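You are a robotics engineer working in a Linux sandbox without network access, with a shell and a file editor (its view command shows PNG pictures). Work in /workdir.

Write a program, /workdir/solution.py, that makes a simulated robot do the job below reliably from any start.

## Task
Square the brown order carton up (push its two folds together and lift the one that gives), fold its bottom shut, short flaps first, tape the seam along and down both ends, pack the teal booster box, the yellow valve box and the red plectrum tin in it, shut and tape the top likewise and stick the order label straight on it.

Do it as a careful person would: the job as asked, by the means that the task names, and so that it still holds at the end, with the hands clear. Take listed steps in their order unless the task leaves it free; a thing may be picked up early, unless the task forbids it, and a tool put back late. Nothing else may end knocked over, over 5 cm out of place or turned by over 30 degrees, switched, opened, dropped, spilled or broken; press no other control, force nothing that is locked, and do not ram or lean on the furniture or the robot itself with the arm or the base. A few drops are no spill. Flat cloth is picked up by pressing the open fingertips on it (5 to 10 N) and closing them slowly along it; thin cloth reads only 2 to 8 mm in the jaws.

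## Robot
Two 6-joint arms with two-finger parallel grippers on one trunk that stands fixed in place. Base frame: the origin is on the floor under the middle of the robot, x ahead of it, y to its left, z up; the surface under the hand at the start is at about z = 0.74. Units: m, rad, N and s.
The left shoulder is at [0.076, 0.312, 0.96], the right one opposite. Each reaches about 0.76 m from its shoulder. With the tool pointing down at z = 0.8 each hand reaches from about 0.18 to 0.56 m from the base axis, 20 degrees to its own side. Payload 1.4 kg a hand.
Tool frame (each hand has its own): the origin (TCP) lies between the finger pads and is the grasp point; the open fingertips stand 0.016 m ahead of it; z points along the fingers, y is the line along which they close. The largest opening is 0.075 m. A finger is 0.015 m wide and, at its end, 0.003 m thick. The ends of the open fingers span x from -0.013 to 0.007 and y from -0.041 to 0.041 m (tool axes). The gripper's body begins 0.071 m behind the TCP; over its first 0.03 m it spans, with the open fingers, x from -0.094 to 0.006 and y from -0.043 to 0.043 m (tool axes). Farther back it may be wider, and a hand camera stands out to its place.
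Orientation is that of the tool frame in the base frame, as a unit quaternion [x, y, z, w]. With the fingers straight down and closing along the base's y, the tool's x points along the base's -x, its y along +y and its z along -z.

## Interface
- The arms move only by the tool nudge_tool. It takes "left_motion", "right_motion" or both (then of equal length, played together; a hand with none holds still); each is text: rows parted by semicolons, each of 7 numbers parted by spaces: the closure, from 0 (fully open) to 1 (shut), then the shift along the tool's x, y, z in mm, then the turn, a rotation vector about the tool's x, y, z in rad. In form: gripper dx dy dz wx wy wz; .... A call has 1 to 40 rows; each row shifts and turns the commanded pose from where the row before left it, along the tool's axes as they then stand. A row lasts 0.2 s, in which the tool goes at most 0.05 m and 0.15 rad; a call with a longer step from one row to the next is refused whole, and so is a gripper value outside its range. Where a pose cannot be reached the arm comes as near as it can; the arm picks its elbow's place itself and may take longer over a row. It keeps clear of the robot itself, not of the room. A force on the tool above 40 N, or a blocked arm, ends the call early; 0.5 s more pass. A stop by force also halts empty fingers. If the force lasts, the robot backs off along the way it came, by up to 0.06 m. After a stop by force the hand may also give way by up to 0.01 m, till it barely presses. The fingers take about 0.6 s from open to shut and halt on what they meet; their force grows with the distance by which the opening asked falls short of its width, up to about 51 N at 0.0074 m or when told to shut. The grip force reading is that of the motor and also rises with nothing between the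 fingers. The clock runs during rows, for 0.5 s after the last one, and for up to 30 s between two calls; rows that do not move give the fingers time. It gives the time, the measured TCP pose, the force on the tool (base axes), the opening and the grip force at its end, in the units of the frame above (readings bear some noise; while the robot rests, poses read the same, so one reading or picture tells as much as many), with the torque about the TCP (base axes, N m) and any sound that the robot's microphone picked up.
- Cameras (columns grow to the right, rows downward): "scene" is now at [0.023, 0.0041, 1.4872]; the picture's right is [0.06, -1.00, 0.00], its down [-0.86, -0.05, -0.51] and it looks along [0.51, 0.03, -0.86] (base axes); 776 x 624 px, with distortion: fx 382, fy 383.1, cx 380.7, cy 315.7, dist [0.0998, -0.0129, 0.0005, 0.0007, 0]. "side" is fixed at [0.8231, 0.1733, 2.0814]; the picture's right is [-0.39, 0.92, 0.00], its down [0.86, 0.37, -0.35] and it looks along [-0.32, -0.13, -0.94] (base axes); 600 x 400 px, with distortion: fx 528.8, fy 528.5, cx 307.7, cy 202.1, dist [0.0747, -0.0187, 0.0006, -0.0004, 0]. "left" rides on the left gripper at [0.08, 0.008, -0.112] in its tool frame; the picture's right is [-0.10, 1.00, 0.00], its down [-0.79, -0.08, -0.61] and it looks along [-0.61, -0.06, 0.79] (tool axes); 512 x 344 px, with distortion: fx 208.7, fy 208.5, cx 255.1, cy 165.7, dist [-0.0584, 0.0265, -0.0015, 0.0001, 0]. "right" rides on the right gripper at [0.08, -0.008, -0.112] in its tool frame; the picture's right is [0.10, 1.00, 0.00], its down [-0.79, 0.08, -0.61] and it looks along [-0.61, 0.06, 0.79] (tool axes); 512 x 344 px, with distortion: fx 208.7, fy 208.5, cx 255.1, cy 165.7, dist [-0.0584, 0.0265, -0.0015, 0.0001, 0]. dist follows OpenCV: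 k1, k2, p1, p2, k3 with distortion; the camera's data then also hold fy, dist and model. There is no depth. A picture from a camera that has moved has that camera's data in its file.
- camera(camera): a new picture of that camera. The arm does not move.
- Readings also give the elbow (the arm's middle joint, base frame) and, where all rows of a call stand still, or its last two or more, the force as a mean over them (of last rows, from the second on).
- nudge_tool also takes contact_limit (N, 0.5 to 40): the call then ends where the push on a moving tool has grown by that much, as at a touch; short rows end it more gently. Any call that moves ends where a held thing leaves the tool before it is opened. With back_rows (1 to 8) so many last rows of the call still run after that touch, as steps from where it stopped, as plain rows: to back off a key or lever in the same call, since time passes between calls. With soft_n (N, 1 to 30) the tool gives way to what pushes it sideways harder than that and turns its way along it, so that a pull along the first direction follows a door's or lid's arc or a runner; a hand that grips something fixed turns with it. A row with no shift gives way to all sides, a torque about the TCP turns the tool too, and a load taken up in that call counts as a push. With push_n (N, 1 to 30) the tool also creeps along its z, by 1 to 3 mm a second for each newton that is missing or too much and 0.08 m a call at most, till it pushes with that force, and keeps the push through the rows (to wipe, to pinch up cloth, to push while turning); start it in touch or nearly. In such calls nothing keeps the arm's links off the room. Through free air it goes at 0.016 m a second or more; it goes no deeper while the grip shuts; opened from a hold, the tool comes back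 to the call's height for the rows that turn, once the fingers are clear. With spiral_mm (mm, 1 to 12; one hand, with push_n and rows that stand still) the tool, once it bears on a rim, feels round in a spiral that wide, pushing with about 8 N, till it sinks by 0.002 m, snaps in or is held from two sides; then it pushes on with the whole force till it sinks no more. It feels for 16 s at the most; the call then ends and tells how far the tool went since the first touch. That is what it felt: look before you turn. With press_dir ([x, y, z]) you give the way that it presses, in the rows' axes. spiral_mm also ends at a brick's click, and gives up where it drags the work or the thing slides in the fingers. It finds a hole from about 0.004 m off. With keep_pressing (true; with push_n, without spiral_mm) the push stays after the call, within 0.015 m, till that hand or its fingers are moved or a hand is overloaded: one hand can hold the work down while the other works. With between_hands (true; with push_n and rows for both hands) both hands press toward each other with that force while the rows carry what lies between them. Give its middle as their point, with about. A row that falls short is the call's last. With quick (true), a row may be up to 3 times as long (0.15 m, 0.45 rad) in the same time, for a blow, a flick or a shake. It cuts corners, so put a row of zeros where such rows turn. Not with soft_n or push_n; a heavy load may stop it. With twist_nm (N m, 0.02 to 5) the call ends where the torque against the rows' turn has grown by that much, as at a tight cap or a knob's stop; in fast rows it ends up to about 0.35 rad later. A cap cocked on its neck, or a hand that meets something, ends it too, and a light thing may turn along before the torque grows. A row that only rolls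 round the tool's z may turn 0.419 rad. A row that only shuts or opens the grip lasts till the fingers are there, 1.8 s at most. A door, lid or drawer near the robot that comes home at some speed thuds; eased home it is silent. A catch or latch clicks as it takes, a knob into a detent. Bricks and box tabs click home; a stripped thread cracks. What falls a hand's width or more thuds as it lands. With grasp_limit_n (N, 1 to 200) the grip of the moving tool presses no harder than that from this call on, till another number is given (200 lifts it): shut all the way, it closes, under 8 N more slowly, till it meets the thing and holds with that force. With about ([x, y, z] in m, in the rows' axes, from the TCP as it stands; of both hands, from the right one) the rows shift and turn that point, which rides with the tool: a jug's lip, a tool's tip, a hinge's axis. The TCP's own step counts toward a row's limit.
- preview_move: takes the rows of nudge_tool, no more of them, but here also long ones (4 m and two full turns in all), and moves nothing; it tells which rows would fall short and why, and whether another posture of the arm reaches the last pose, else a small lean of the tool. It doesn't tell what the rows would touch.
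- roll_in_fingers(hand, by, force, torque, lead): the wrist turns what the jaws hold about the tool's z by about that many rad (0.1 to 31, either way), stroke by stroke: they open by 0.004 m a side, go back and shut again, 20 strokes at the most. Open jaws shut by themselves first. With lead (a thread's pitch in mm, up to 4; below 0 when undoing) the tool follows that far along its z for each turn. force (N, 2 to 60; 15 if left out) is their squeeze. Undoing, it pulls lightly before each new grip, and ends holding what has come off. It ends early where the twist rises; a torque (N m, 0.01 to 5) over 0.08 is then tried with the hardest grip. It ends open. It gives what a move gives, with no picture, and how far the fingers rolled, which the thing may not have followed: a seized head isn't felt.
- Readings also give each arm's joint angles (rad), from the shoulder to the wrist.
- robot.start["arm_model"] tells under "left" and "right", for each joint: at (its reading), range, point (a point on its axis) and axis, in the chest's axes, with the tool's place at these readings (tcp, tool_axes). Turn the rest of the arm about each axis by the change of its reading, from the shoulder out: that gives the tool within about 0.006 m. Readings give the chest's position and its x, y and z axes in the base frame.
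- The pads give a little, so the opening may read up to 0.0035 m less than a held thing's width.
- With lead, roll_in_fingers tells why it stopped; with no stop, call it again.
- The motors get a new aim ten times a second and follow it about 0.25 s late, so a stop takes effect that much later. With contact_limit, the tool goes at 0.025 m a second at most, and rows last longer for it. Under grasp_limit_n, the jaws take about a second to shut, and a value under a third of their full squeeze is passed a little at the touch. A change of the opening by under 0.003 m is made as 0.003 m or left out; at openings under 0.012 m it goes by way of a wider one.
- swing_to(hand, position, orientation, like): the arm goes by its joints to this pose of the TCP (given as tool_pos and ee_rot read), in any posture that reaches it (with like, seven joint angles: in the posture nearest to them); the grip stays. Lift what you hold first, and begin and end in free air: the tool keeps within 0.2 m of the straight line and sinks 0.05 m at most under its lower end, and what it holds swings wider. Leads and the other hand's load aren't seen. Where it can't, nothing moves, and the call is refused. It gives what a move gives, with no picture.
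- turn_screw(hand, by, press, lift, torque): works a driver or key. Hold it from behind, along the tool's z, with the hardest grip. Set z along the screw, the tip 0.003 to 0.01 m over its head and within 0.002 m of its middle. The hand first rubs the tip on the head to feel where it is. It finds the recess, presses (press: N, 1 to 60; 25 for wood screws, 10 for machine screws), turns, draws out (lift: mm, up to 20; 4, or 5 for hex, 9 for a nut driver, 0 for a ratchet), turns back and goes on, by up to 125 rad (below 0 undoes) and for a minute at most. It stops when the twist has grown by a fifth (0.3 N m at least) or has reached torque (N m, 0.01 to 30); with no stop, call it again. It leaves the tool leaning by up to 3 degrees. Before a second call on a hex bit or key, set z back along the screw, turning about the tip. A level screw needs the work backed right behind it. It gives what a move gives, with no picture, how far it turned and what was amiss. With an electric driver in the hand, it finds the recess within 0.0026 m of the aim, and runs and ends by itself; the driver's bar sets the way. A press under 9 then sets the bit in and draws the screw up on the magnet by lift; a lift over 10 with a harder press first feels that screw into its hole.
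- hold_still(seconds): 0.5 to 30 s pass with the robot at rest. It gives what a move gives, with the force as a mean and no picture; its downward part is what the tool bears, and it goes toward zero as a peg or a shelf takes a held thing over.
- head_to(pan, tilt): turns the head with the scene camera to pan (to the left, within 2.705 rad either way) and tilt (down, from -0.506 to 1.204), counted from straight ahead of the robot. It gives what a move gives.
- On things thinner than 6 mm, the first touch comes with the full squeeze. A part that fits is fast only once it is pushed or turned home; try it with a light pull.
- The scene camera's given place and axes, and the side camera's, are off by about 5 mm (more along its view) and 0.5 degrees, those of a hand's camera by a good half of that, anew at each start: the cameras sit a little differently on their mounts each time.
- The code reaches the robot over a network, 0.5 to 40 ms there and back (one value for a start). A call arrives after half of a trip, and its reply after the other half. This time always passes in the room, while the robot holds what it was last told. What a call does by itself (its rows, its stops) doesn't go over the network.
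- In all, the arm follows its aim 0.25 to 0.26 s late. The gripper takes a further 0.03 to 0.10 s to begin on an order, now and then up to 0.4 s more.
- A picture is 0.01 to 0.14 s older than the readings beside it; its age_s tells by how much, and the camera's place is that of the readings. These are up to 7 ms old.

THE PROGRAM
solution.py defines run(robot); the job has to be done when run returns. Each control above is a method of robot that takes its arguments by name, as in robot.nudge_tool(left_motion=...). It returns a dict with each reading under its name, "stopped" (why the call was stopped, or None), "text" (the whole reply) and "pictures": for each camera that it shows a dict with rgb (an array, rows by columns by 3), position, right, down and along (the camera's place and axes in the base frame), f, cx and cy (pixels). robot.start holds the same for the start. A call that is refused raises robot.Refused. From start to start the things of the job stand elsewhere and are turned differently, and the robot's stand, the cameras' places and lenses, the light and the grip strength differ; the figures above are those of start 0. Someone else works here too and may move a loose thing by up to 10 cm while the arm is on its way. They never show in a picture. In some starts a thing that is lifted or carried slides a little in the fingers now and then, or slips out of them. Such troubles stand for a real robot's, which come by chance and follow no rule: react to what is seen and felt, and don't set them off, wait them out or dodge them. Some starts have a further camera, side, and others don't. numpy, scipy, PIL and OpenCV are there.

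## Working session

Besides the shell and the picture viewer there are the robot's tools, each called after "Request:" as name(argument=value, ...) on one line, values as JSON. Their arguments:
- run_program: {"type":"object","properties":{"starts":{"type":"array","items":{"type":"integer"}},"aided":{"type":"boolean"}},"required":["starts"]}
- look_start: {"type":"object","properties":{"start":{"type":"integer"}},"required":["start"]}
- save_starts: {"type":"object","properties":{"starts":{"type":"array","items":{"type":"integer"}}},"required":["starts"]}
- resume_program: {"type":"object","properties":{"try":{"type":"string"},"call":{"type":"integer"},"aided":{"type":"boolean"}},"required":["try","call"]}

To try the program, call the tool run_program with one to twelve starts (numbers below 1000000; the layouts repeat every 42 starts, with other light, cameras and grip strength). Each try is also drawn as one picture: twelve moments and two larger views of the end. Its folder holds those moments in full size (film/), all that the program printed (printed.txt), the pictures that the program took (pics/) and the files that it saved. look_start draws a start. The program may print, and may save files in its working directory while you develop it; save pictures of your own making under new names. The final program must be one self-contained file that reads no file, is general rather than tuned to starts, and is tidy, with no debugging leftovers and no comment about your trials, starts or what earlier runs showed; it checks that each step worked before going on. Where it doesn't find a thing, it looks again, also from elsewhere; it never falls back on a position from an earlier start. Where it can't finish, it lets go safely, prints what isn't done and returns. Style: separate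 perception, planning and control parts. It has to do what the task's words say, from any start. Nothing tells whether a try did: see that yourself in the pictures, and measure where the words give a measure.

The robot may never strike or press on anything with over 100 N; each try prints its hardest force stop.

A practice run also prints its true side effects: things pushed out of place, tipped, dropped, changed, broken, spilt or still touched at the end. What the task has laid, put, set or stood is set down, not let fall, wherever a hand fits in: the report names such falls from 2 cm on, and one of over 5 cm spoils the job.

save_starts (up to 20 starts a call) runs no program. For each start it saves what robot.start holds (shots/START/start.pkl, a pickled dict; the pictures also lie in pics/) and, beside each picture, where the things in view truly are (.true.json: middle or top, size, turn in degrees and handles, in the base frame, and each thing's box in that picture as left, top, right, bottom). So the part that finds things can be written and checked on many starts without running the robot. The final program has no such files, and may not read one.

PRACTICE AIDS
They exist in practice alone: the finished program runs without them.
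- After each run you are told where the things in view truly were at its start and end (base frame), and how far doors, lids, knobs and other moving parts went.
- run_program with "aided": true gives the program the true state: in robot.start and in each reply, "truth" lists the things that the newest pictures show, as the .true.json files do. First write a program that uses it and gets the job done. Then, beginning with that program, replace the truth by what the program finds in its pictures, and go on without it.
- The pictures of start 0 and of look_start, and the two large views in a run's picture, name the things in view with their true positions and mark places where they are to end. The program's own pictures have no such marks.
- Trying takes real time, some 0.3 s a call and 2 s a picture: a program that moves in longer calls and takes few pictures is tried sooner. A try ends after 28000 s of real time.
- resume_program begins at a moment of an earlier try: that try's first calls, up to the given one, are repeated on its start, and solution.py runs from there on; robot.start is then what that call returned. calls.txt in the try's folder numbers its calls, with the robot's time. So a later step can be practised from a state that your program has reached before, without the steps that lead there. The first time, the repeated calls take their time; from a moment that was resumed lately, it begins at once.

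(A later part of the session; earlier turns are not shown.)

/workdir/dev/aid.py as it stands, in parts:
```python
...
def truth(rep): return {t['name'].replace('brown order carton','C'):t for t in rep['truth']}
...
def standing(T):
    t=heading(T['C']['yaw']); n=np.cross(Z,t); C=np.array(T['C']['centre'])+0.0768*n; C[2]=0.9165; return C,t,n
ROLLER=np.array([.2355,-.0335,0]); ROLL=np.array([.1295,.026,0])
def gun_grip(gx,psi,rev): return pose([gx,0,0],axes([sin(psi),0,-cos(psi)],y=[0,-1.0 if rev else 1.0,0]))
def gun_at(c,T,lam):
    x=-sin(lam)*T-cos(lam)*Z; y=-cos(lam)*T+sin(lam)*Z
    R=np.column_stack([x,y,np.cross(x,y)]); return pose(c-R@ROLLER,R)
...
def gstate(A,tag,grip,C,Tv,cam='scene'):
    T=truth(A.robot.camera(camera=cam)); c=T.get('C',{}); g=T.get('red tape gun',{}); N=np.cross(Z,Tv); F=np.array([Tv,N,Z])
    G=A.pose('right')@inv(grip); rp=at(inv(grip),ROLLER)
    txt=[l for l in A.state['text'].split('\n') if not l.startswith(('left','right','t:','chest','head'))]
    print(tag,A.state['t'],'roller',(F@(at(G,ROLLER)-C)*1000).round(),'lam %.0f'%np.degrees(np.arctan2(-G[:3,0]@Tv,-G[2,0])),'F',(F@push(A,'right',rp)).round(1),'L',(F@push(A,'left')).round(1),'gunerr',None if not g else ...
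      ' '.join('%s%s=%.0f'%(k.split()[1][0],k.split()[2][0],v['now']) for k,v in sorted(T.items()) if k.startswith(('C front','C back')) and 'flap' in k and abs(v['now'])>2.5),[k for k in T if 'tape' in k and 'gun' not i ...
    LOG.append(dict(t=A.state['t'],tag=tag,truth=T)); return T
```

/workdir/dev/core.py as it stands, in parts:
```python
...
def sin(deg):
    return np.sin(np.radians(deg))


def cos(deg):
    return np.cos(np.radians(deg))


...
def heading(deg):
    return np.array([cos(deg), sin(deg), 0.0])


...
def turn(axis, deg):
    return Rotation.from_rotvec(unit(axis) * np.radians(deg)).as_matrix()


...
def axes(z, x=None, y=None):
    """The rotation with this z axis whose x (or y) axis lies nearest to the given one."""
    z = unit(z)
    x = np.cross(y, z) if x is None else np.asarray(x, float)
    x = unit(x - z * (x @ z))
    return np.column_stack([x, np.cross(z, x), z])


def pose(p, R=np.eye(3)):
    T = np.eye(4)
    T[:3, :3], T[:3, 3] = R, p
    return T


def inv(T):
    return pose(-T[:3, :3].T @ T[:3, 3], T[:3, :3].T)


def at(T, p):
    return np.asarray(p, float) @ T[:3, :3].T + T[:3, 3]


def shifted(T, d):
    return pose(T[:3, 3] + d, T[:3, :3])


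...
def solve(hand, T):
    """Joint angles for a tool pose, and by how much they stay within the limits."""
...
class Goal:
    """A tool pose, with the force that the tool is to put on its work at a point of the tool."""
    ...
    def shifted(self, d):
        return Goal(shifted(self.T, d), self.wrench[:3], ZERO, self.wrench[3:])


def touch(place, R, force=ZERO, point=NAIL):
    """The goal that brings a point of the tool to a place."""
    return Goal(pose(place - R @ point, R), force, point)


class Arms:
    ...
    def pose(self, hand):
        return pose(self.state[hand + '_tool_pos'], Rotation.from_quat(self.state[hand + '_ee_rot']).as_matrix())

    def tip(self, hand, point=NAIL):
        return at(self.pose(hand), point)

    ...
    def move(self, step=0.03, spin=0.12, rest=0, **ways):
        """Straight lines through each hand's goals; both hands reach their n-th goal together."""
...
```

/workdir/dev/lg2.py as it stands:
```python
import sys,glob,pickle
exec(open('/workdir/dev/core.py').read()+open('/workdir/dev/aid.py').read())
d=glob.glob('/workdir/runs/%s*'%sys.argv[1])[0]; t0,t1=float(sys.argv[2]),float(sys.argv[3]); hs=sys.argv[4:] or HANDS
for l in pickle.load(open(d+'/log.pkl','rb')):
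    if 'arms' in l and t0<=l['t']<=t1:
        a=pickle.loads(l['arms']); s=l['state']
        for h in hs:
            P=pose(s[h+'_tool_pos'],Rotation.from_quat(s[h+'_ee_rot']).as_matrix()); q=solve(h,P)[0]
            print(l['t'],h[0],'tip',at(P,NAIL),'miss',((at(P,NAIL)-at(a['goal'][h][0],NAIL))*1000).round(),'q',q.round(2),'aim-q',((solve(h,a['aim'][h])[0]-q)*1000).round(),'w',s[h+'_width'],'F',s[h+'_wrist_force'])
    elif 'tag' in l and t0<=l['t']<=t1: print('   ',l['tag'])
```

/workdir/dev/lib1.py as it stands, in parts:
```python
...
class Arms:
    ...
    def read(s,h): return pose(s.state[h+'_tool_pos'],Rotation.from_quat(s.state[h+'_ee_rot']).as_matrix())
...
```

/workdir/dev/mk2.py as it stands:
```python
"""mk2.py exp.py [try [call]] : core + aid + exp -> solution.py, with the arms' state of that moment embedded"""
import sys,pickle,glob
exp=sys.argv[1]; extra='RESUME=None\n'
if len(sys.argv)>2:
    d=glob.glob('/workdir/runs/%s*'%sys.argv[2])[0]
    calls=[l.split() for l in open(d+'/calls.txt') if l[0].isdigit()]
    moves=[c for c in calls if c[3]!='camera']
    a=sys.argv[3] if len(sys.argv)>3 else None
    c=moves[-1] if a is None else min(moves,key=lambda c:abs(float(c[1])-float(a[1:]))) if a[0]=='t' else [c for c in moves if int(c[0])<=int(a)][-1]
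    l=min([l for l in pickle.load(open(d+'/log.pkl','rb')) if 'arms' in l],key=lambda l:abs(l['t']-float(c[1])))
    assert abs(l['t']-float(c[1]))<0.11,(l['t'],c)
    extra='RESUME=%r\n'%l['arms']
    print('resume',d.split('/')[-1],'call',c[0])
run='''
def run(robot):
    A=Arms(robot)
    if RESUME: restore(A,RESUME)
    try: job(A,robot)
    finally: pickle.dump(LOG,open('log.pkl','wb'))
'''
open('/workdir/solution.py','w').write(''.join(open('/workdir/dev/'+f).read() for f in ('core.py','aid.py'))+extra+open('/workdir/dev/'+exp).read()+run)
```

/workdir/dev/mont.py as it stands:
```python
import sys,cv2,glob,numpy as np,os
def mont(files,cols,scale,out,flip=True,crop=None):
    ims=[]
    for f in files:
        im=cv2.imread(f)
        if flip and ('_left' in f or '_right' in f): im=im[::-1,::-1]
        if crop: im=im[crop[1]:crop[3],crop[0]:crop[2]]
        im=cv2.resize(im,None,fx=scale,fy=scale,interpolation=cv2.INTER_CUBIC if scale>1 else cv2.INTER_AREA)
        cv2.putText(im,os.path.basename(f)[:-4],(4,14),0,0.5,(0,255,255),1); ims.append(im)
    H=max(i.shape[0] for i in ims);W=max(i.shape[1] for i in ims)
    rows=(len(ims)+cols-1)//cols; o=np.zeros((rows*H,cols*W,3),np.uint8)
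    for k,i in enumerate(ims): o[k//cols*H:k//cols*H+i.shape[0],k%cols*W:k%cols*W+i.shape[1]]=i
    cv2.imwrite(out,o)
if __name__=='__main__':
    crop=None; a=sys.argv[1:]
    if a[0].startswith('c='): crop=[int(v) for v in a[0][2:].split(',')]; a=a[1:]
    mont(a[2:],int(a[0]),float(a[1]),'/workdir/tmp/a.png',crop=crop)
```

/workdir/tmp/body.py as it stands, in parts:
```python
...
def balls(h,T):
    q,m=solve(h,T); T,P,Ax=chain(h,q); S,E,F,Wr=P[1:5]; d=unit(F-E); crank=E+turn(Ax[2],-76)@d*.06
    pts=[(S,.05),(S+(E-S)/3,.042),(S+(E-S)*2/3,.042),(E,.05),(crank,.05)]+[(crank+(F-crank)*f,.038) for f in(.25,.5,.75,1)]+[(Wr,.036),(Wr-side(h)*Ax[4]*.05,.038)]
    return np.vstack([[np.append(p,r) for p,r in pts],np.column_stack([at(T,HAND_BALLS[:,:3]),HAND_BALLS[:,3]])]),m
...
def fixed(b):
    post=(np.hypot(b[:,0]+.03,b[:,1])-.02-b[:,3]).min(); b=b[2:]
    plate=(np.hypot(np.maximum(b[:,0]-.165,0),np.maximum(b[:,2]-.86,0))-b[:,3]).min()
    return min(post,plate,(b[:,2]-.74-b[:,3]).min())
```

View /workdir/tmp/a.png

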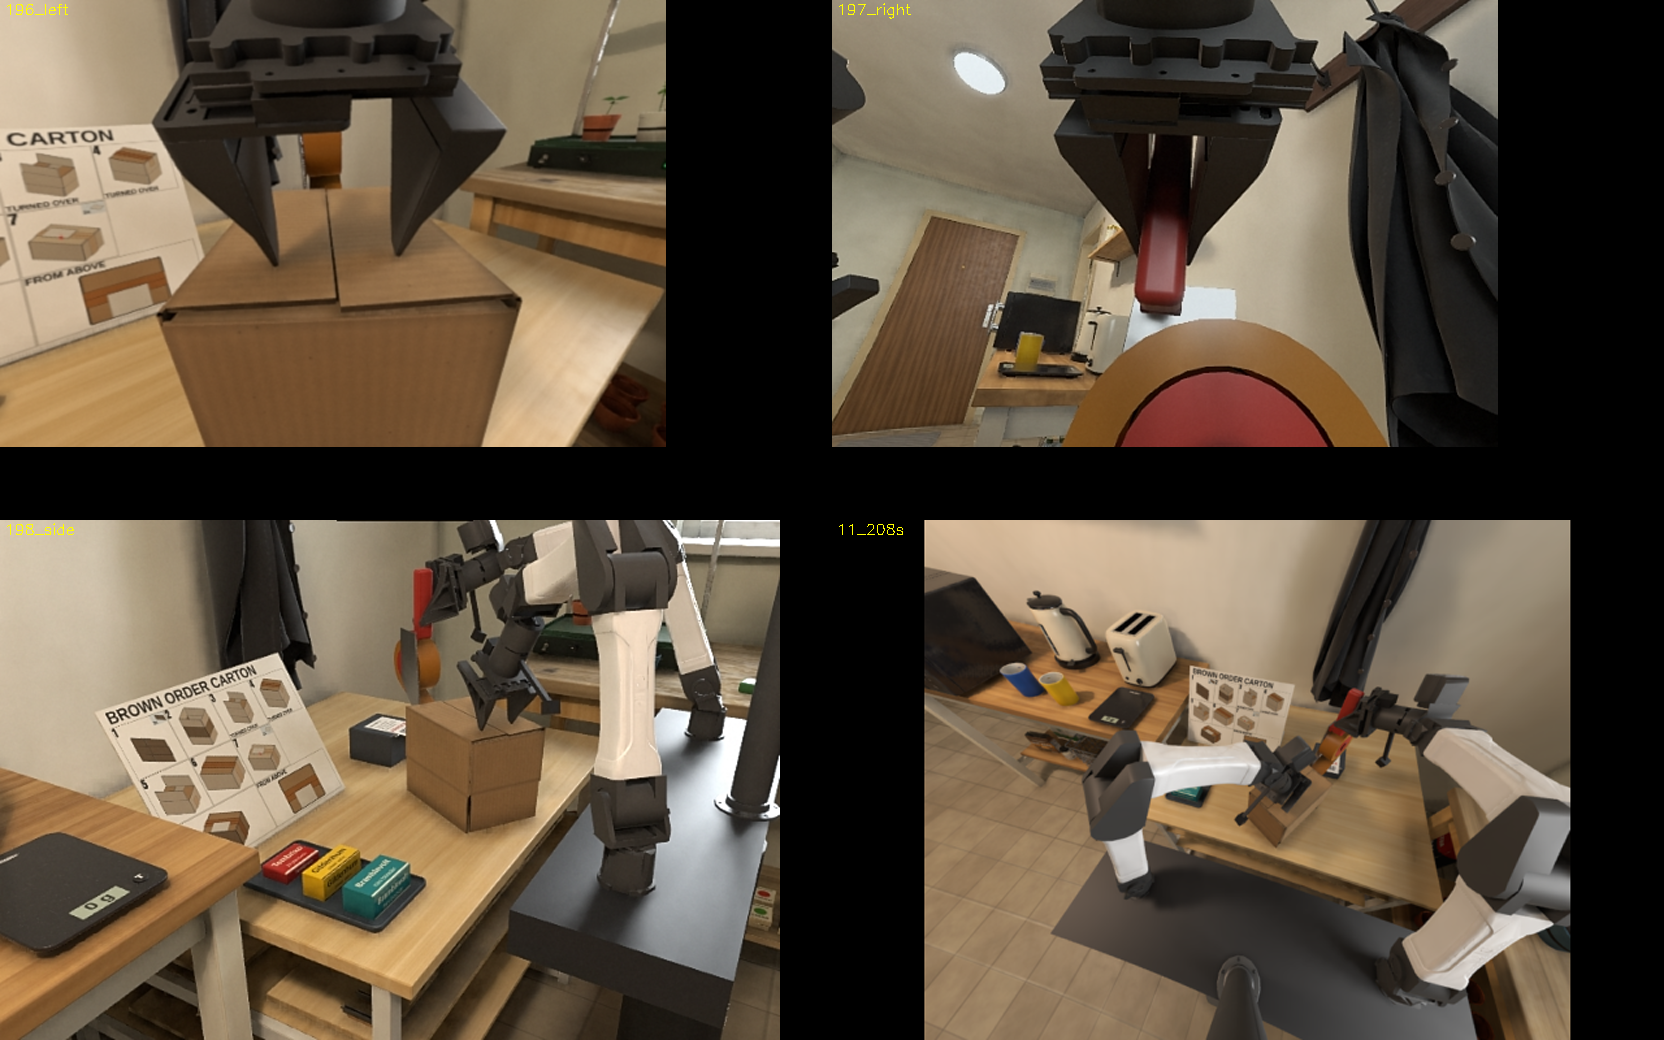

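```bash
cd /workdir; cat > dev/e30.py <<'E'
def job(A,robot):
    T=truth(robot.camera(camera='scene'))
    C,t,n=standing(T); C[2]=.919; Tv=-t; N=np.cross(Z,Tv)
    rev=gun_grip(0.035,15,True); rp=at(inv(rev),ROLLER); E=.1137; r=.012
    def gun(s,z,lam,Ft=0,Fz=0,lat=-.005): return Goal(gun_at(C+s*Tv+(z+.005)*Z+lat*N,Tv,lam)@rev,Ft*Tv+Fz*Z,rp)
    st=lambda tag: gstate(A,tag,rev,C,Tv)
    A.move(right=gun(-E-r,-.055,2,2),step=0.008); st('touch')
    A.move(right=gun(-E-r,-.055,2,6),step=0.008,rest=1); st('press')
    A.move(right=gun(-E-r,-.03,2,6,1),step=0.008); st('up')
    A.move(right=gun(-E-r,-.005,3,4,1),step=0.008); st('up')
    A.move(right=[gun(-E-r*cos(a),r*sin(a),3+a/15,3*cos(a)+sin(a),-4*sin(a)+cos(a)) for a in (0,30,60,90)],step=0.008); st('corner')
    A.move(right=gun(-.08,r,10,1,-6),step=0.008); st('top')
    A.move(right=gun(-.04,r,10,1,-6),step=0.008); st('top'); robot.camera(camera='left')
    a=heading(-80); R=axes(cos(40)*a-sin(40)*Z,x=-a); P=C-.062*N
    G=A.goal['left'].T
    A.move(left=[Goal(G,-8*Z),shifted(G,.025*Z)],step=0.01); st('left up')
    A.opening['left']=0
    A.move(left=[shifted(G,.03*Z-.1*N),touch(P+.03*Z-.02*N,R)]); A.move(left=[touch(P+.005*Z,R),touch(P,R,-12*Z)],step=0.01); st('left on')
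    A.move(right=gun(.03,r,20,1,-6),step=0.008); st('top')
    A.move(right=gun(.08,r,32,1,-6),step=0.008,spin=.05); st('top')
    A.move(right=gun(.105,r,45,1,-4),step=0.008,spin=.05); st('top')
    A.move(right=[gun(E+r*sin(a),r*cos(a),46+a/15,-4*sin(a),-3*cos(a)-sin(a)) for a in (0,30,60,90)],step=0.008); st('corner')
    A.move(right=gun(E+r,-.03,52,-5,-1),step=0.008); st('wall')
    A.move(right=gun(E+r,-.055,52,-5,-1),step=0.008); st('wall'); robot.camera(camera='side')
    for lam in (42,32,22):
        A.move(right=gun(E+r,-.055,lam,-4,0),step=0.008,spin=.05); st('cut %d'%lam)
    robot.camera(camera='side')
    A.move(right=gun(E+r+.025,-.055,25),step=0.008); st('off'); robot.camera(camera='side')
    A.move(right=gun(E+r+.025,.05,25),step=0.012); st('off'); robot.camera(camera='side')
E
python3 dev/mk2.py e30.py 048
```

```text
resume 048_start8 call 160
```

Request:
resume_program(try="048_start8", call=194, aided=true)

```text
refused: call: 1 to 164 in that try
```

Request:
resume_program(try="048_start8", call=160, aided=true)

```text
start 8: the program ran to its end; ended at 248 s after 47 calls; force stops 0; side effects: mo gun is still touched; mo carton back bottom is still touched; mo carton front bottom is still touched; picture: runs/049_start8/film.png
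truly, at the start (base frame, m): brown order carton middle [0.465, 0.09, 0.742], turned -90.0 degrees; teal booster box middle [0.403, 0.35, 0.765], turned -90.0 degrees; brown order carton inside top [0.42, 0.09, 0.818], turned -90.0 degrees; yellow valve box middle [0.486, 0.35, 0.764], turned -90.0 degrees; red plectrum tin middle [0.568, 0.35, 0.755], turned -90.0 degrees; order label middle [0.669, -0.15, 0.815], turned -90.0 degrees; brown order carton back bottom flap middle [0.376, -0.06, 0.751], turned to 0.0 degrees (shut 90.0, open 0.0); brown order carton front bottom flap middle [0.376, 0.09, 0.742], turned to 0.0 degrees (shut 90.0, open 0.0); brown order carton left bottom flap middle [0.38, 0.125, 0.748], turned to 0.0 degrees (shut 90.0, open 0.0); brown order carton back wall middle [0.465, -0.06, 0.751], turned to 178.0 degrees (shut 90.0, open 0.0); order tray middle [0.485, 0.35, 0.746], turned -90.0 degrees; brown order carton left wall middle [0.465, 0.125, 0.748], turned to 2.0 degrees (shut 90.0, open 0.0); brown order carton back top flap middle [0.554, -0.06, 0.751], turned to 0.0 degrees (shut 90.0, open 0.0); brown order carton left top flap middle [0.55, 0.125, 0.748], turned to 0.0 degrees (shut 90.0, open 0.0); brown order carton front top flap middle [0.554, 0.09, 0.742], turned to 0.0 degrees (shut 90.0, open 0.0); red tape gun middle [0.496, -0.3, 0.769], turned 0.0 degrees
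truly, at the end (base frame, m): brown order carton middle [0.352, 0.042, 0.87], turned -40.0 degrees; teal booster box middle [0.403, 0.35, 0.765], turned -90.0 degrees; brown order carton inside top [0.403, 0.1, 0.915], turned -40.0 degrees; yellow valve box middle [0.486, 0.35, 0.764], turned -90.0 degrees; red plectrum tin middle [0.568, 0.35, 0.755], turned -90.0 degrees; order label middle [0.669, -0.15, 0.815], turned -90.0 degrees; brown order carton right bottom flap middle [0.46, 0.053, 0.908], turned to 98.3 degrees (shut 90.0, open 0.0); red tape gun middle [0.285, 0.059, 1.116], turned -31.0 degrees; brown order carton right wall middle [0.488, 0.03, 0.865], turned to 89.3 degrees (shut 90.0, open 0.0); brown order carton front bottom flap middle [0.374, 0.063, 0.943], turned to 54.1 degrees (shut 90.0, open 0.0); brown order carton back bottom flap middle [0.432, 0.131, 0.939], turned to 62.4 degrees (shut 90.0, open 0.0); brown order carton back wall middle [0.452, 0.16, 0.871], turned to 90.7 degrees (shut 90.0, open 0.0); brown order carton left bottom flap middle [0.346, 0.146, 0.919], turned to 92.8 degrees (shut 90.0, open 0.0); brown order carton front top flap middle [0.354, 0.052, 0.782], turned to 11.3 degrees (shut 90.0, open 0.0); brown order carton back top flap middle [0.449, 0.164, 0.783], turned to -0.8 degrees (shut 90.0, open 0.0); brown order carton left wall middle [0.316, 0.172, 0.876], turned to 89.3 degrees (shut 90.0, open 0.0)
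truly, parts that move: brown order carton back bottom flap turns from 90 (shut) to 0 (open) degrees: 0 at the start, 0 to 90.6 on the way, 62.4 at the end; brown order carton front bottom flap turns from 90 (shut) to 0 (open) degrees: 0 at the start, 0 to 90.4 on the way, 54.1 at the end; brown order carton left bottom flap turns from 90 (shut) to 0 (open) degrees: 0 at the start, 0 to 93 on the way, 92.8 at the end; brown order carton back wall turns from 90 (shut) to 0 (open) degrees: 178 at the start, 90.7 to 178 on the way, 90.7 at the end; brown order carton left wall turns from 90 (shut) to 0 (open) degrees: 2 at the start, 2 to 89.3 on the way, 89.3 at the end; brown order carton back top flap turns from 90 (shut) to 0 (open) degrees: 0 at the start, -0.9 to 1.5 on the way, -0.8 at the end; brown order carton left top flap turns from 90 (shut) to 0 (open) degrees: 0 at the start, 0 to 1.1 on the way, 1 at the end; brown order carton front top flap turns from 90 (shut) to 0 (open) degrees: 0 at the start, 0 to 11.5 on the way, 11.3 at the end
1 roller [-130.   11.   -8.] lam 9 F [2.7 0.3 0.1] L [ -2.3   0.4 -19.2] gunerr [-2.  4. -8.] C [0.384, -0.089, 0.866] -30.0 90 bb=91 fb=90 ft=8 [] 
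top 216.7 roller [-128.   14.   -8.] lam 14 F [5.6 1.4 0.2] L [ -2.3   0.4 -19.3] gunerr [-4.  4. -8.] C [0.384, -0.089, 0.866] -30.0 90 bb=91 fb=90 ft=8 [] 
top 218.2 roller [-121.   19.   -1.] lam 19 F [8.7 1.3 1. ] L [ -2.8   0.4 -19.9] gunerr [-6.  4. -8.] C [0.382, -0.088, 0.867] -31.0 90 bb=91 fb=90 [] 
left up 220.0 roller [-66.  25. -19.] lam 11 F [ 4.3  0.  -0.1] L [-2.2  0.5 -0.8] gunerr [-3.  4. -8.] C [0.328, -0.056, 0.866] -36.0 90 bb=67 fb=62 ft=8 [] 
left on 225.2 roller [ -8.  28. -28.] lam 3 F [0.3 1.  0.4] L [ -0.9   0.9 -15.8] gunerr [-1.  4. -8.] C [0.348, 0.028, 0.872] -32.0 89 bb=60 fb=52 ft=11 [] 
top 228.6 roller [ 65.  46. -40.] lam 14 F [-0.3 -0.5 -0.2] L [ -0.6   0.8 -15.5] gunerr [-2.  4. -9.] C [0.348, 0.027, 0.872] -32.0 89 bb=60 fb=52 ft=12 [] 
top 231.6 roller [108.  36. -39.] lam 28 F [-0.7 -0.6 -0.4] L [ -0.4   0.7 -15.2] gunerr [ -3.   3. -10.] C [0.348, 0.027, 0.872] -32.0 89 bb=60 fb=52 ft=12 [] 
top 233.9 roller [119.  19. -23.] lam 43 F [-0.3 -2.   0.6] L [ -0.4   0.9 -15.1] gunerr [ -4.   2. -10.] C [0.35, 0.033, 0.872] -35.0 89 bb=61 fb=53 [] 
corner 236.1 roller [95. 19.  7.] lam 57 F [ 0.  -0.2  1.1] L [ -0.3   0.9 -14.9] gunerr [-4. -1. -9.] C [0.35, 0.034, 0.872] -35.0 89 bb=61 fb=53 ft=11 [] 
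wall 237.6 roller [ 87.  26. -17.] lam 58 F [-0.6 -0.4  0.3] L [ -0.3   0.9 -14.9] gunerr [-3. -1. -8.] C [0.35, 0.034, 0.872] -35.0 89 bb=61 fb=53 [] 
wall 238.9 roller [ 85.  28. -44.] lam 58 F [-0.6 -0.7  0.2] L [ -0.3   0.9 -14.9] gunerr [-3. -1. -9.] C [0.35, 0.034, 0.872] -35.0 89 bb=61 fb=53 [] 
cut 42 240.5 roller [ 83.  21. -43.] lam 48 F [-0.5 -0.5 -1.1] L [ -0.2   0.9 -14.9] gunerr [-2.  0. -9.] C [0.35, 0.034, 0.871] -35.0 89 bb=61 fb=53 [] 
cut 32 242.1 roller [ 81.  19. -45.] lam 38 F [-0.8 -1.3 -1.2] L [ -0.2   0.9 -14.9] gunerr [ -2.   2. -11.] C [0.35, 0.034, 0.872] -35.0 89 bb=61 fb=53 [] 
cut 22 243.6 roller [ 78.  18. -51.] lam 28 F [-0.3 -1.3 -0.7] L [ -0.1   0.9 -14.8] gunerr [ -2.   3. -11.] C [0.35, 0.034, 0.872] -35.0 89 bb=61 fb=53 ft=11 [] 
off 245.2 roller [142.   9. -60.] lam 27 F [ 0.2 -1.7 -0.6] L [  0.2   0.9 -14.4] gunerr [ -4.   3. -10.] C [0.351, 0.039, 0.871] -38.0 89 bb=62 fb=54 [] 
off 247.6 roller [147.  -8.  59.] lam 25 F [ 0.3  0.6 -0.4] L [  0.3   0.8 -14. ] gunerr [ -2.   2. -11.] C [0.352, 0.042, 0.87] -40.0 89 bb=62 fb=54 ft=11 []
```

```bash
cd /workdir; head -8 runs/049_start8/printed.txt | cut -c1-200; python3 dev/lg2.py 049 207 219 right | cut -c1-190; python3 dev/mont.py 2 1 $(ls runs/049_start8/pics/*_left.png | tail -1) runs/049_start8/film/0[6-8]*; ls runs/049_start8/film
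```

```text
touch 209.2 roller [-133.   -4.  -55.] lam 2 F [ 2.4 -0.1  0.8] L [ -2.3   0.4 -19.2] gunerr [-2.  3. -8.] C [0.384, -0.089, 0.866] -30.0 90 bb=91 fb=90 ft=8 [] 
press 210.3 roller [-128.   -5.  -55.] lam 2 F [6.2 0.6 0.7] L [ -2.4   0.4 -19.2] gunerr [-5.  4. -7.] C [0.384, -0.089, 0.866] -30.0 90 bb=91 fb=90 ft=8 [] 
up 211.7 roller [-128.   -4.  -29.] lam 2 F [6.1 0.3 1.9] L [ -2.3   0.4 -19.2] gunerr [-6.  4. -8.] C [0.384, -0.089, 0.866] -30.0 90 bb=91 fb=90 ft=8 [] ['heard: rip']
up 213.1 roller [-130.   -7.   -2.] lam 3 F [4.1 0.7 1.5] L [ -2.3   0.4 -19.3] gunerr [-3.  4. -8.] C [0.384, -0.089, 0.866] -30.0 90 bb=91 fb=90 ft=8 [] ['heard: rip']
corner 215.1 roller [-130.   11.   -8.] lam 9 F [2.7 0.3 0.1] L [ -2.3   0.4 -19.2] gunerr [-2.  4. -8.] C [0.384, -0.089, 0.866] -30.0 90 bb=91 fb=90 ft=8 [] 
top 216.7 roller [-128.   14.   -8.] lam 14 F [5.6 1.4 0.2] L [ -2.3   0.4 -19.3] gunerr [-4.  4. -8.] C [0.384, -0.089, 0.866] -30.0 90 bb=91 fb=90 ft=8 [] 
top 218.2 roller [-121.   19.   -1.] lam 19 F [8.7 1.3 1. ] L [ -2.8   0.4 -19.9] gunerr [-6.  4. -8.] C [0.382, -0.088, 0.867] -31.0 90 bb=91 fb=90 [] 
left up 220.0 roller [-66.  25. -19.] lam 11 F [ 4.3  0.  -0.1] L [-2.2  0.5 -0.8] gunerr [-3.  4. -8.] C [0.328, -0.056, 0.866] -36.0 90 bb=67 fb=62 ft=8 [] 
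209.2 r tip [ 0.57  -0.083  1.064] miss [ 5. -3. -5.] q [ 0.18  0.35  1.57  0.05  0.77 -0.33] aim-q [ 20. -57.   5. -38. -54.  62.] w 0.0218 F [12.3, -1.3, -1.4]
    touch
210.3 r tip [ 0.567 -0.081  1.064] miss [ 3. -1. -5.] q [ 0.18  0.34  1.58  0.03  0.76 -0.32] aim-q [  39.  -45.    0.   74. -135.  145.] w 0.0218 F [14.1, -2.7, -1.9]
    press
211.7 r tip [ 0.568 -0.082  1.09 ] miss [ 3. -1. -5.] q [ 0.18  0.34  1.48  0.15  0.76 -0.32] aim-q [  39.  -56.  -21.   69. -141.  151.] w 0.0218 F [5.2, -4.3, -9.9]
    up
213.1 r tip [ 0.566 -0.079  1.118] miss [ 4. -0. -2.] q [ 0.19  0.33  1.39  0.23  0.77 -0.34] aim-q [ 28. -58. -26.  29. -90.  83.] w 0.0218 F [3.1, -2.7, -9.1]
    up
215.1 r tip [ 0.545 -0.073  1.112] miss [ 12. -11. -26.] q [ 0.25  0.23  1.51  0.24  0.9  -0.43] aim-q [ 22. -49.   0. -17. -50.  43.] w 0.0218 F [11.8, -1.4, 0.1]
    corner
216.7 r tip [ 0.528 -0.066  1.111] miss [ 27. -23. -27.] q [ 0.31  0.13  1.64  0.16  1.02 -0.46] aim-q [ 36. -45.   2.  58. -91. 114.] w 0.0218 F [13.4, -1.8, -0.8]
    top
218.2 r tip [ 0.506 -0.057  1.116] miss [ 40. -34. -22.] q [ 0.39  0.03  1.76  0.11  1.16 -0.49] aim-q [  47.  -42.   -2.   80. -147.  174.] w 0.0219 F [14.7, -2.9, -1.3]
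    top
00_163s.png
01_182s.png
02_208s.png
03_210s.png
04_213s.png
05_218s.png
06_225s.png
07_234s.png
08_238s.png
09_241s.png
10_245s.png
11_248s.png
```

View /workdir/tmp/a.png

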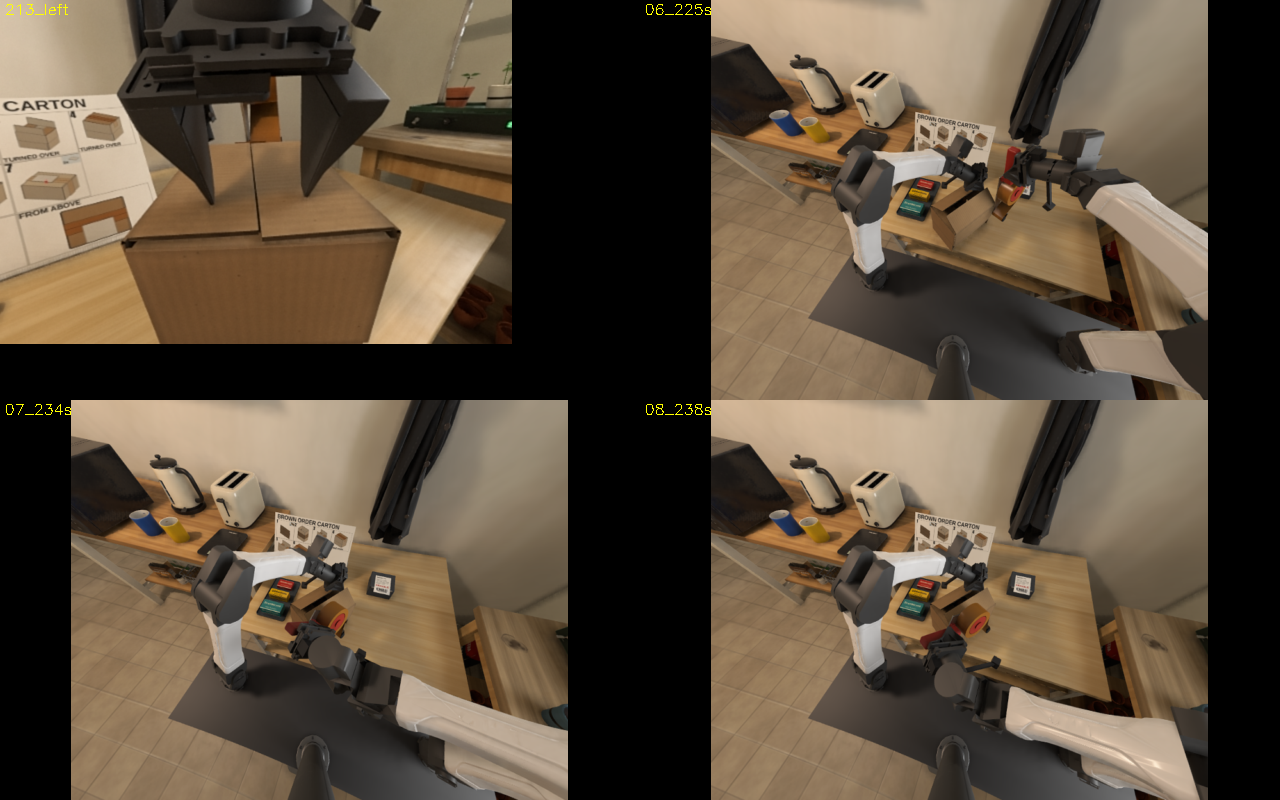

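```bash
cd /workdir; python3 - <<'E'
s=open('dev/e30.py').read()
a=s.index("    A.move(right=gun(-E-r,-.03,2,6,1)"); b=s.index("    A.move(right=gun(-.08,r,10")
s=s[:a]+'''    A.move(right=[gun(-E-r,-.045,2,6,2),gun(-E-r,-.015,2,6,2)],step=0.008); st('up')
    s0=(A.tip('right',rp)-C)@Tv
    for z in (.008,.016,.024,.032):
        A.move(right=gun(-E-r,z,3,4,2),step=0.008,rest=1); st('rim %.3f'%z)
        if (A.tip('right',rp)-C)@Tv>s0+.006: break
    A.move(right=[gun(-E+.006,z,5,2,0),gun(-E+.008,r+.003,7,2,-5)],step=0.008); st('corner')
'''+s[b:].replace(',1,-6)',',2,-6)')
s=s.replace("(z+.005)","(z+.007)")
open('dev/e30.py','w').write(s)
E
python3 dev/mk2.py e30.py 048
```

```text
resume 048_start8 call 160
```

Request:
resume_program(try="048_start8", call=160, aided=true)

```text
start 8: the program ran to its end; ended at 248 s after 47 calls; force stops 0; side effects: mo carton back bottom is still touched; mo gun is still touched; picture: runs/050_start8/film.png
truly, at the start (base frame, m): brown order carton middle [0.465, 0.09, 0.742], turned -90.0 degrees; teal booster box middle [0.403, 0.35, 0.765], turned -90.0 degrees; brown order carton inside top [0.42, 0.09, 0.818], turned -90.0 degrees; yellow valve box middle [0.486, 0.35, 0.764], turned -90.0 degrees; red plectrum tin middle [0.568, 0.35, 0.755], turned -90.0 degrees; order label middle [0.669, -0.15, 0.815], turned -90.0 degrees; brown order carton back bottom flap middle [0.376, -0.06, 0.751], turned to 0.0 degrees (shut 90.0, open 0.0); brown order carton front bottom flap middle [0.376, 0.09, 0.742], turned to 0.0 degrees (shut 90.0, open 0.0); brown order carton left bottom flap middle [0.38, 0.125, 0.748], turned to 0.0 degrees (shut 90.0, open 0.0); brown order carton back wall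 middle [0.465, -0.06, 0.751], turned to 178.0 degrees (shut 90.0, open 0.0); order tray middle [0.485, 0.35, 0.746], turned -90.0 degrees; brown order carton left wall middle [0.465, 0.125, 0.748], turned to 2.0 degrees (shut 90.0, open 0.0); brown order carton back top flap middle [0.554, -0.06, 0.751], turned to 0.0 degrees (shut 90.0, open 0.0); brown order carton left top flap middle [0.55, 0.125, 0.748], turned to 0.0 degrees (shut 90.0, open 0.0); brown order carton front top flap middle [0.554, 0.09, 0.742], turned to 0.0 degrees (shut 90.0, open 0.0); red tape gun middle [0.496, -0.3, 0.769], turned 0.0 degrees
truly, at the end (base frame, m): brown order carton middle [0.397, -0.096, 0.866], turned -28.0 degrees; teal booster box middle [0.403, 0.35, 0.765], turned -90.0 degrees; brown order carton inside top [0.432, -0.029, 0.911], turned -28.0 degrees; yellow valve box middle [0.486, 0.35, 0.764], turned -90.0 degrees; red plectrum tin middle [0.568, 0.35, 0.755], turned -90.0 degrees; order label middle [0.669, -0.15, 0.815], turned -90.0 degrees; brown order carton back bottom flap middle [0.456, 0.003, 0.917], turned to 90.5 degrees (shut 90.0, open 0.0); brown order carton back wall middle [0.474, 0.037, 0.866], turned to 92.6 degrees (shut 90.0, open 0.0); red tape gun middle [0.284, 0.062, 1.117], turned -32.0 degrees; brown order carton left bottom flap middle [0.369, 0.003, 0.911], turned to 93.0 degrees (shut 90.0, open 0.0); brown order carton front bottom flap middle [0.414, -0.063, 0.917], turned to 90.3 degrees (shut 90.0, open 0.0); brown order carton left wall middle [0.336, 0.022, 0.866], turned to 87.4 degrees (shut 90.0, open 0.0); brown order carton back top flap middle [0.473, 0.036, 0.778], turned to 1.7 degrees (shut 90.0, open 0.0); brown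 order carton right wall middle [0.534, -0.082, 0.866], turned to 87.4 degrees (shut 90.0, open 0.0); brown order carton left top flap middle [0.337, 0.022, 0.781], turned to 1.0 degrees (shut 90.0, open 0.0); label feeder middle [0.695, -0.15, 0.777], turned -90.0 degrees
truly, parts that move: brown order carton back bottom flap turns from 90 (shut) to 0 (open) degrees: 0 at the start, 0 to 90.6 on the way, 90.5 at the end; brown order carton front bottom flap turns from 90 (shut) to 0 (open) degrees: 0 at the start, 0 to 90.4 on the way, 90.3 at the end; brown order carton left bottom flap turns from 90 (shut) to 0 (open) degrees: 0 at the start, 0 to 93 on the way, 93 at the end; brown order carton back wall turns from 90 (shut) to 0 (open) degrees: 178 at the start, 92.6 to 178 on the way, 92.6 at the end; brown order carton left wall turns from 90 (shut) to 0 (open) degrees: 2 at the start, 2 to 87.4 on the way, 87.4 at the end; brown order carton back top flap turns from 90 (shut) to 0 (open) degrees: 0 at the start, 0 to 1.7 on the way, 1.7 at the end; brown order carton left top flap turns from 90 (shut) to 0 (open) degrees: 0 at the start, 0 to 1.1 on the way, 1 at the end; brown order carton front top flap turns from 90 (shut) to 0 (open) degrees: 0 at the start, 0 to 8.5 on the way, 8.5 at the end
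4, -0.089, 0.866] -30.0 90 bb=91 fb=90 ft=8 [] ['heard: rip']
top 216.8 roller [-53.  -2.  16.] lam 6 F [ 0.4 -0.4 -6.8] L [ -2.3   0.4 -19.1] gunerr [-1.  3. -6.] C [0.384, -0.089, 0.866] -30.0 90 bb=91 fb=90 ft=8 [] ['heard: rip']
top 218.3 roller [-13.  -4.  16.] lam 6 F [ 0.5  0.5 -6. ] L [ -2.3   0.4 -19.1] gunerr [-2.  3. -6.] C [0.384, -0.089, 0.866] -30.0 90 bb=91 fb=90 ft=8 [] ['heard: rip']
left up 220.1 roller [-13.  -4.  16.] lam 6 F [ 0.4  0.5 -6.1] L [0.9 0.3 1.2] gunerr [-2.  2. -7.] C [0.384, -0.089, 0.866] -30.0 90 bb=91 fb=90 ft=8 [] 
left on 225.2 roller [-12.  -4.  16.] lam 6 F [ 0.4  0.6 -6. ] L [  0.1   0.4 -12. ] gunerr [-2.  2. -6.] C [0.384, -0.089, 0.866] -30.0 90 bb=90 fb=90 [] 
top 228.6 roller [50. -7. 19.] lam 17 F [ 0.2 -0.5 -6.9] L [  0.6   0.2 -11.8] gunerr [-3.  3. -8.] C [0.384, -0.089, 0.866] -30.0 90 bb=90 fb=90 [] ['heard: rip, rip']
top 231.6 roller [100. -11.  19.] lam 29 F [-0.3 -1.2 -7.1] L [  0.6   0.1 -11.7] gunerr [-4.  3. -8.] C [0.384, -0.089, 0.866] -30.0 90 bb=90 fb=90 [] ['heard: rip, rip']
top 233.9 roller [115. -11.  18.] lam 44 F [ 0.1  0.1 -3.9] L [  0.6   0.1 -11.6] gunerr [-3.  1. -9.] C [0.385, -0.089, 0.866] -30.0 90 bb=90 fb=90 [] 
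corner 236.1 roller [124.   0.  -1.] lam 52 F [-2.8  0.4  1.6] L [  0.7   0.1 -11.5] gunerr [-0. -0. -9.] C [0.385, -0.089, 0.866] -30.0 90 bb=90 fb=90 [] 
wall 237.5 roller [123.   1. -26.] lam 52 F [-5.  -0.6 -0.4] L [  0.6   0.1 -11.7] gunerr [-0. -1. -9.] C [0.385, -0.09, 0.866] -30.0 90 bb=90 fb=90 [] ['heard: rip']
wall 238.8 roller [123.  -1. -51.] lam 53 F [-4.9 -0.4 -0.6] L [  0.7   0.  -11.6] gunerr [-1. -1. -9.] C [0.385, -0.09, 0.866] -30.0 90 bb=90 fb=90 [] ['heard: rip']
cut 42 240.4 roller [112.   1. -47.] lam 44 F [-2.8  0.2 -0.6] L [  0.9  -0.1 -11.4] gunerr [ -1.   0. -10.] C [0.396, -0.097, 0.866] -28.0 90 bb=90 fb=90 [] 
cut 32 242.0 roller [114.  -1. -45.] lam 34 F [-3.6 -1.2 -2. ] L [  0.9  -0.1 -11.4] gunerr [  1.   2. -11.] C [0.397, -0.096, 0.866] -28.0 90 bb=90 fb=90 [] ['heard: snap']
cut 22 243.6 roller [116. -12. -36.] lam 24 F [-3.3 -0.4 -1.8] L [  1.   -0.1 -11.4] gunerr [  1.   3. -11.] C [0.397, -0.096, 0.866] -28.0 90 bb=90 fb=90 [] 
off 245.1 roller [150.  -7. -46.] lam 26 F [ 0.2  0.2 -0.1] L [  1.   -0.1 -11.3] gunerr [ -3.   3. -11.] C [0.397, -0.096, 0.866] -28.0 90 bb=90 fb=90 [] 
off 247.5 roller [149. -10.  60.] lam 25 F [0.5 1.4 0.2] L [  1.   -0.2 -11.3] gunerr [ -2.   2. -11.] C [0.397, -0.096, 0.866] -28.0 90 bb=90 fb=90 []
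```

```bash
cd /workdir; head -8 runs/050_start8/printed.txt | cut -c1-200; python3 dev/mont.py c=200,120,460,300 2 2.2 $(ls runs/050_start8/pics/*_side.png | tail -4)
```

```text
touch 209.1 roller [-132.   -4.  -53.] lam 2 F [ 2.4 -0.1  0.7] L [ -2.3   0.4 -19.2] gunerr [-2.  3. -7.] C [0.384, -0.089, 0.866] -30.0 90 bb=91 fb=90 ft=8 [] 
press 210.3 roller [-128.   -5.  -53.] lam 2 F [6.1 0.5 0.7] L [ -2.3   0.4 -19.2] gunerr [-5.  4. -8.] C [0.384, -0.089, 0.866] -30.0 90 bb=91 fb=90 [] 
up 212.1 roller [-128.   -8.   -9.] lam 2 F [6.1 1.1 1.9] L [ -2.3   0.4 -19.2] gunerr [-6.  4. -7.] C [0.384, -0.089, 0.866] -30.0 90 bb=91 fb=90 ft=8 [] ['heard: rip']
rim 0.008 213.4 roller [-70.  -5.  17.] lam -4 F [0.1 1.6 2.8] L [ -2.3   0.4 -19.2] gunerr [ 0.  2. -7.] C [0.384, -0.089, 0.866] -30.0 90 bb=91 fb=90 ft=8 [] ['heard: rip']
corner 215.2 roller [-67.  -3.  15.] lam 1 F [-0.2  1.  -4.8] L [ -2.3   0.4 -19.2] gunerr [-1.  2. -6.] C [0.384, -0.089, 0.866] -30.0 90 bb=91 fb=90 ft=8 [] ['heard: rip']
top 216.8 roller [-53.  -2.  16.] lam 6 F [ 0.4 -0.4 -6.8] L [ -2.3   0.4 -19.1] gunerr [-1.  3. -6.] C [0.384, -0.089, 0.866] -30.0 90 bb=91 fb=90 ft=8 [] ['heard: rip']
top 218.3 roller [-13.  -4.  16.] lam 6 F [ 0.5  0.5 -6. ] L [ -2.3   0.4 -19.1] gunerr [-2.  3. -6.] C [0.384, -0.089, 0.866] -30.0 90 bb=91 fb=90 ft=8 [] ['heard: rip']
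left up 220.1 roller [-13.  -4.  16.] lam 6 F [ 0.4  0.5 -6.1] L [0.9 0.3 1.2] gunerr [-2.  2. -7.] C [0.384, -0.089, 0.866] -30.0 90 bb=91 fb=90 ft=8 [] 
```

View /workdir/tmp/a.png

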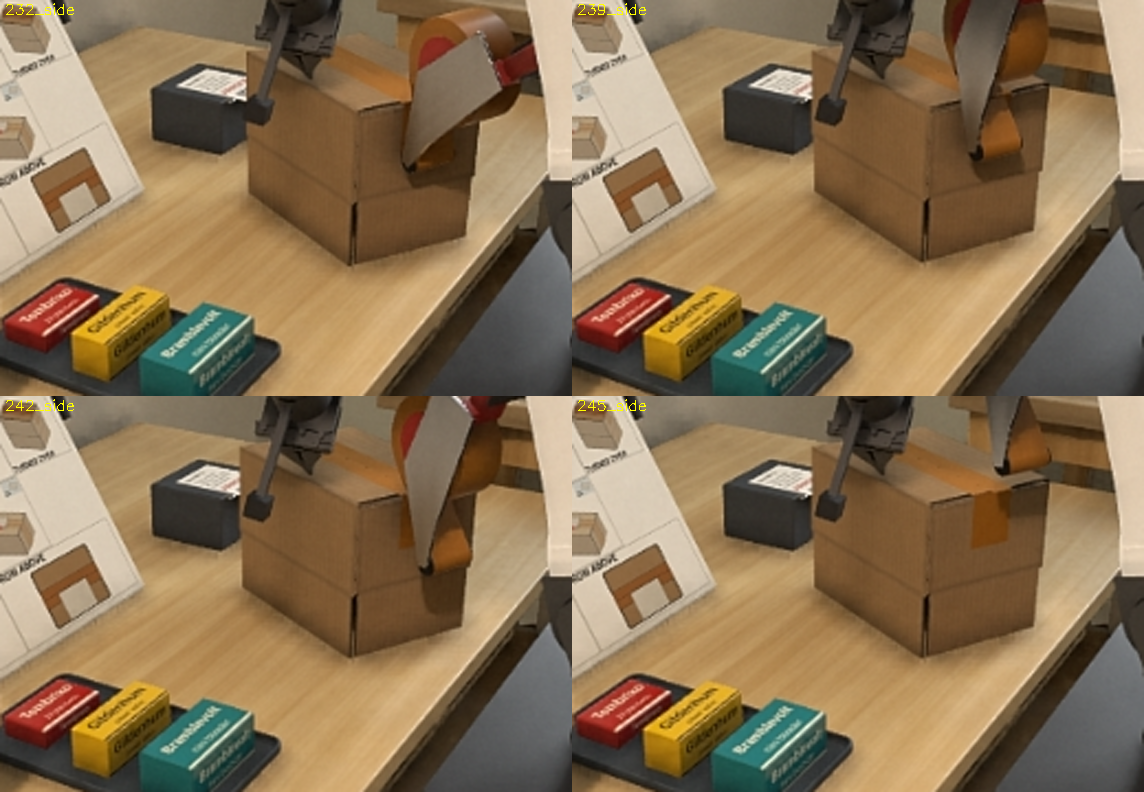

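```bash
cd /workdir
cat > tmp/s10.py <<'E'
exec(open('/workdir/tmp/body.py').read())
import itertools
def boxgap(b,B):
    p=at(inv(B),b[:,:3])-[0,0,.0375]; d=np.maximum(np.abs(p)-[.114,.0785,.089],0); return (np.linalg.norm(d,axis=1)-b[:,3]).min()
def carton(C,az,th,z):   # x along T, y = N, z = toward open top
    return pose([*C,z],turn(Z,az)@turn(X,180)@np.diag([1,1,1])@turn(Y,th))
def hand(B,al,g,off):
    R=B[:3,:3]; inward=R[:,1]; y=cos(al)*R[:,0]+sin(al)*R[:,2]; w=np.cross(y,inward)
    return touch(B[:3,3]-.0785*inward+off*R[:,2],axes(cos(g)*inward+sin(g)*w,y=y)).T
def score(T,B):
    b,m=balls('right',T); k=[i for i in range(len(b)) if i not in(15,16)]
    return min(m/8,fixed(b[k]),boxgap(b[k],B)+.01),solve('right',T)[0]
G=np.arange(-36,37,9)
def dp(path,al,off):
    best=None
    for B in path:
        sq=[score(hand(B,al,g,off),B) for g in G]; s=np.array([a for a,_ in sq]); q=np.array([a for _,a in sq])
        if best is None: best=s; hist=[[g] for g in G]
        else:
            new=[];nh=[]
            for i in range(len(G)):
                c=[(best[j] if np.abs(q[i]-pq[j]).max()<.9 else -1,-abs(j-i),j) for j in range(max(0,i-1),min(len(G),i+2))]; v,_,j=max(c); new.append(min(v,s[i])); nh.append(hist[j]+[G[i]])
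            best=np.array(new); hist=nh
        pq=q
    i=best.argmax(); return best[i],hist[i]
if __name__=='__main__':
  res=[]
  for sg,azm,az1,zm in itertools.product((1,-1),(150,175),(150,175,195),(.93,.98)):
    C=(.42,-.03)
    path=[carton(C,150,0,.8665),carton(C,(150+azm)/2,0,(.8665+zm)/2)]+[carton(C,azm+(az1-azm)*f,sg*180*f,zm) for f in np.linspace(0,1,13)]+[carton(C,az1,sg*180,z) for z in((zm+.794)/2,.794)]
    for al in range(0,360,30):
        off=.035-.025*abs(sin(al)); s,h=dp(path,al,off); res.append((round(s*1000),sg,azm,az1,zm,al,[int(v) for v in h]))
  for r in sorted(res)[::-1][:14]: print(r)
E
time python3 tmp/s10.py
```

```text
(28, 1, 150, 175, 0.98, 30, [36, 27, 18, 9, 9, 0, 0, 0, 0, 0, 0, -9, -18, -27, -36, -36, -36])
(19, 1, 150, 175, 0.98, 0, [27, 27, 18, 18, 9, 9, 9, 9, 0, -9, -18, -27, -36, -36, -36, -36, -36])
(12, 1, 150, 175, 0.98, 60, [36, 27, 18, 9, 0, 0, 0, 0, 0, 0, 0, -9, -18, -27, -27, -27, -27])
(12, 1, 150, 175, 0.93, 60, [36, 36, 27, 18, 9, 9, 9, 9, 9, 0, 0, 0, 0, -9, -18, -27, -27])
(10, 1, 175, 175, 0.98, 30, [27, 18, 9, 0, 0, 0, 0, 0, 0, 0, -9, -18, -27, -36, -36, -36, -36])
(10, 1, 175, 175, 0.98, 0, [18, 9, 0, 0, 0, 0, 0, 0, -9, -18, -27, -36, -36, -36, -36, -36, -36])
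(9, 1, 175, 175, 0.98, 330, [18, 9, 0, 0, 0, 0, -9, -18, -27, -27, -27, -27, -27, -27, -27, -36, -36])
(9, 1, 175, 175, 0.98, 60, [36, 27, 18, 9, 0, 0, 0, 0, 0, 0, 0, -9, -18, -27, -36, -36, -36])
(9, 1, 175, 175, 0.93, 330, [18, 9, 0, 0, 0, 0, 0, -9, -18, -27, -36, -36, -36, -36, -36, -36, -36])
(9, 1, 175, 175, 0.93, 60, [36, 27, 18, 9, 9, 0, 0, 0, 0, 0, 0, 0, -9, -18, -27, -36, -36])
(9, 1, 175, 175, 0.93, 30, [27, 18, 9, 0, 0, 0, 0, 0, 0, 0, -9, -18, -27, -36, -36, -36, -36])
(9, 1, 175, 175, 0.93, 0, [18, 9, 0, 0, 0, 0, 0, 0, 0, -9, -18, -27, -36, -36, -36, -36, -36])
(8, 1, 150, 195, 0.98, 30, [36, 27, 18, 9, 0, 0, 0, 0, 0, -9, -18, -27, -36, -36, -36, -36, -36])
(8, 1, 150, 175, 0.93, 30, [36, 27, 27, 18, 9, 9, 9, 9, 9, 9, 9, 0, -9, -18, -27, -36, -36])
real	0m26.145s
user	0m26.151s
sys	0m0.092s
```

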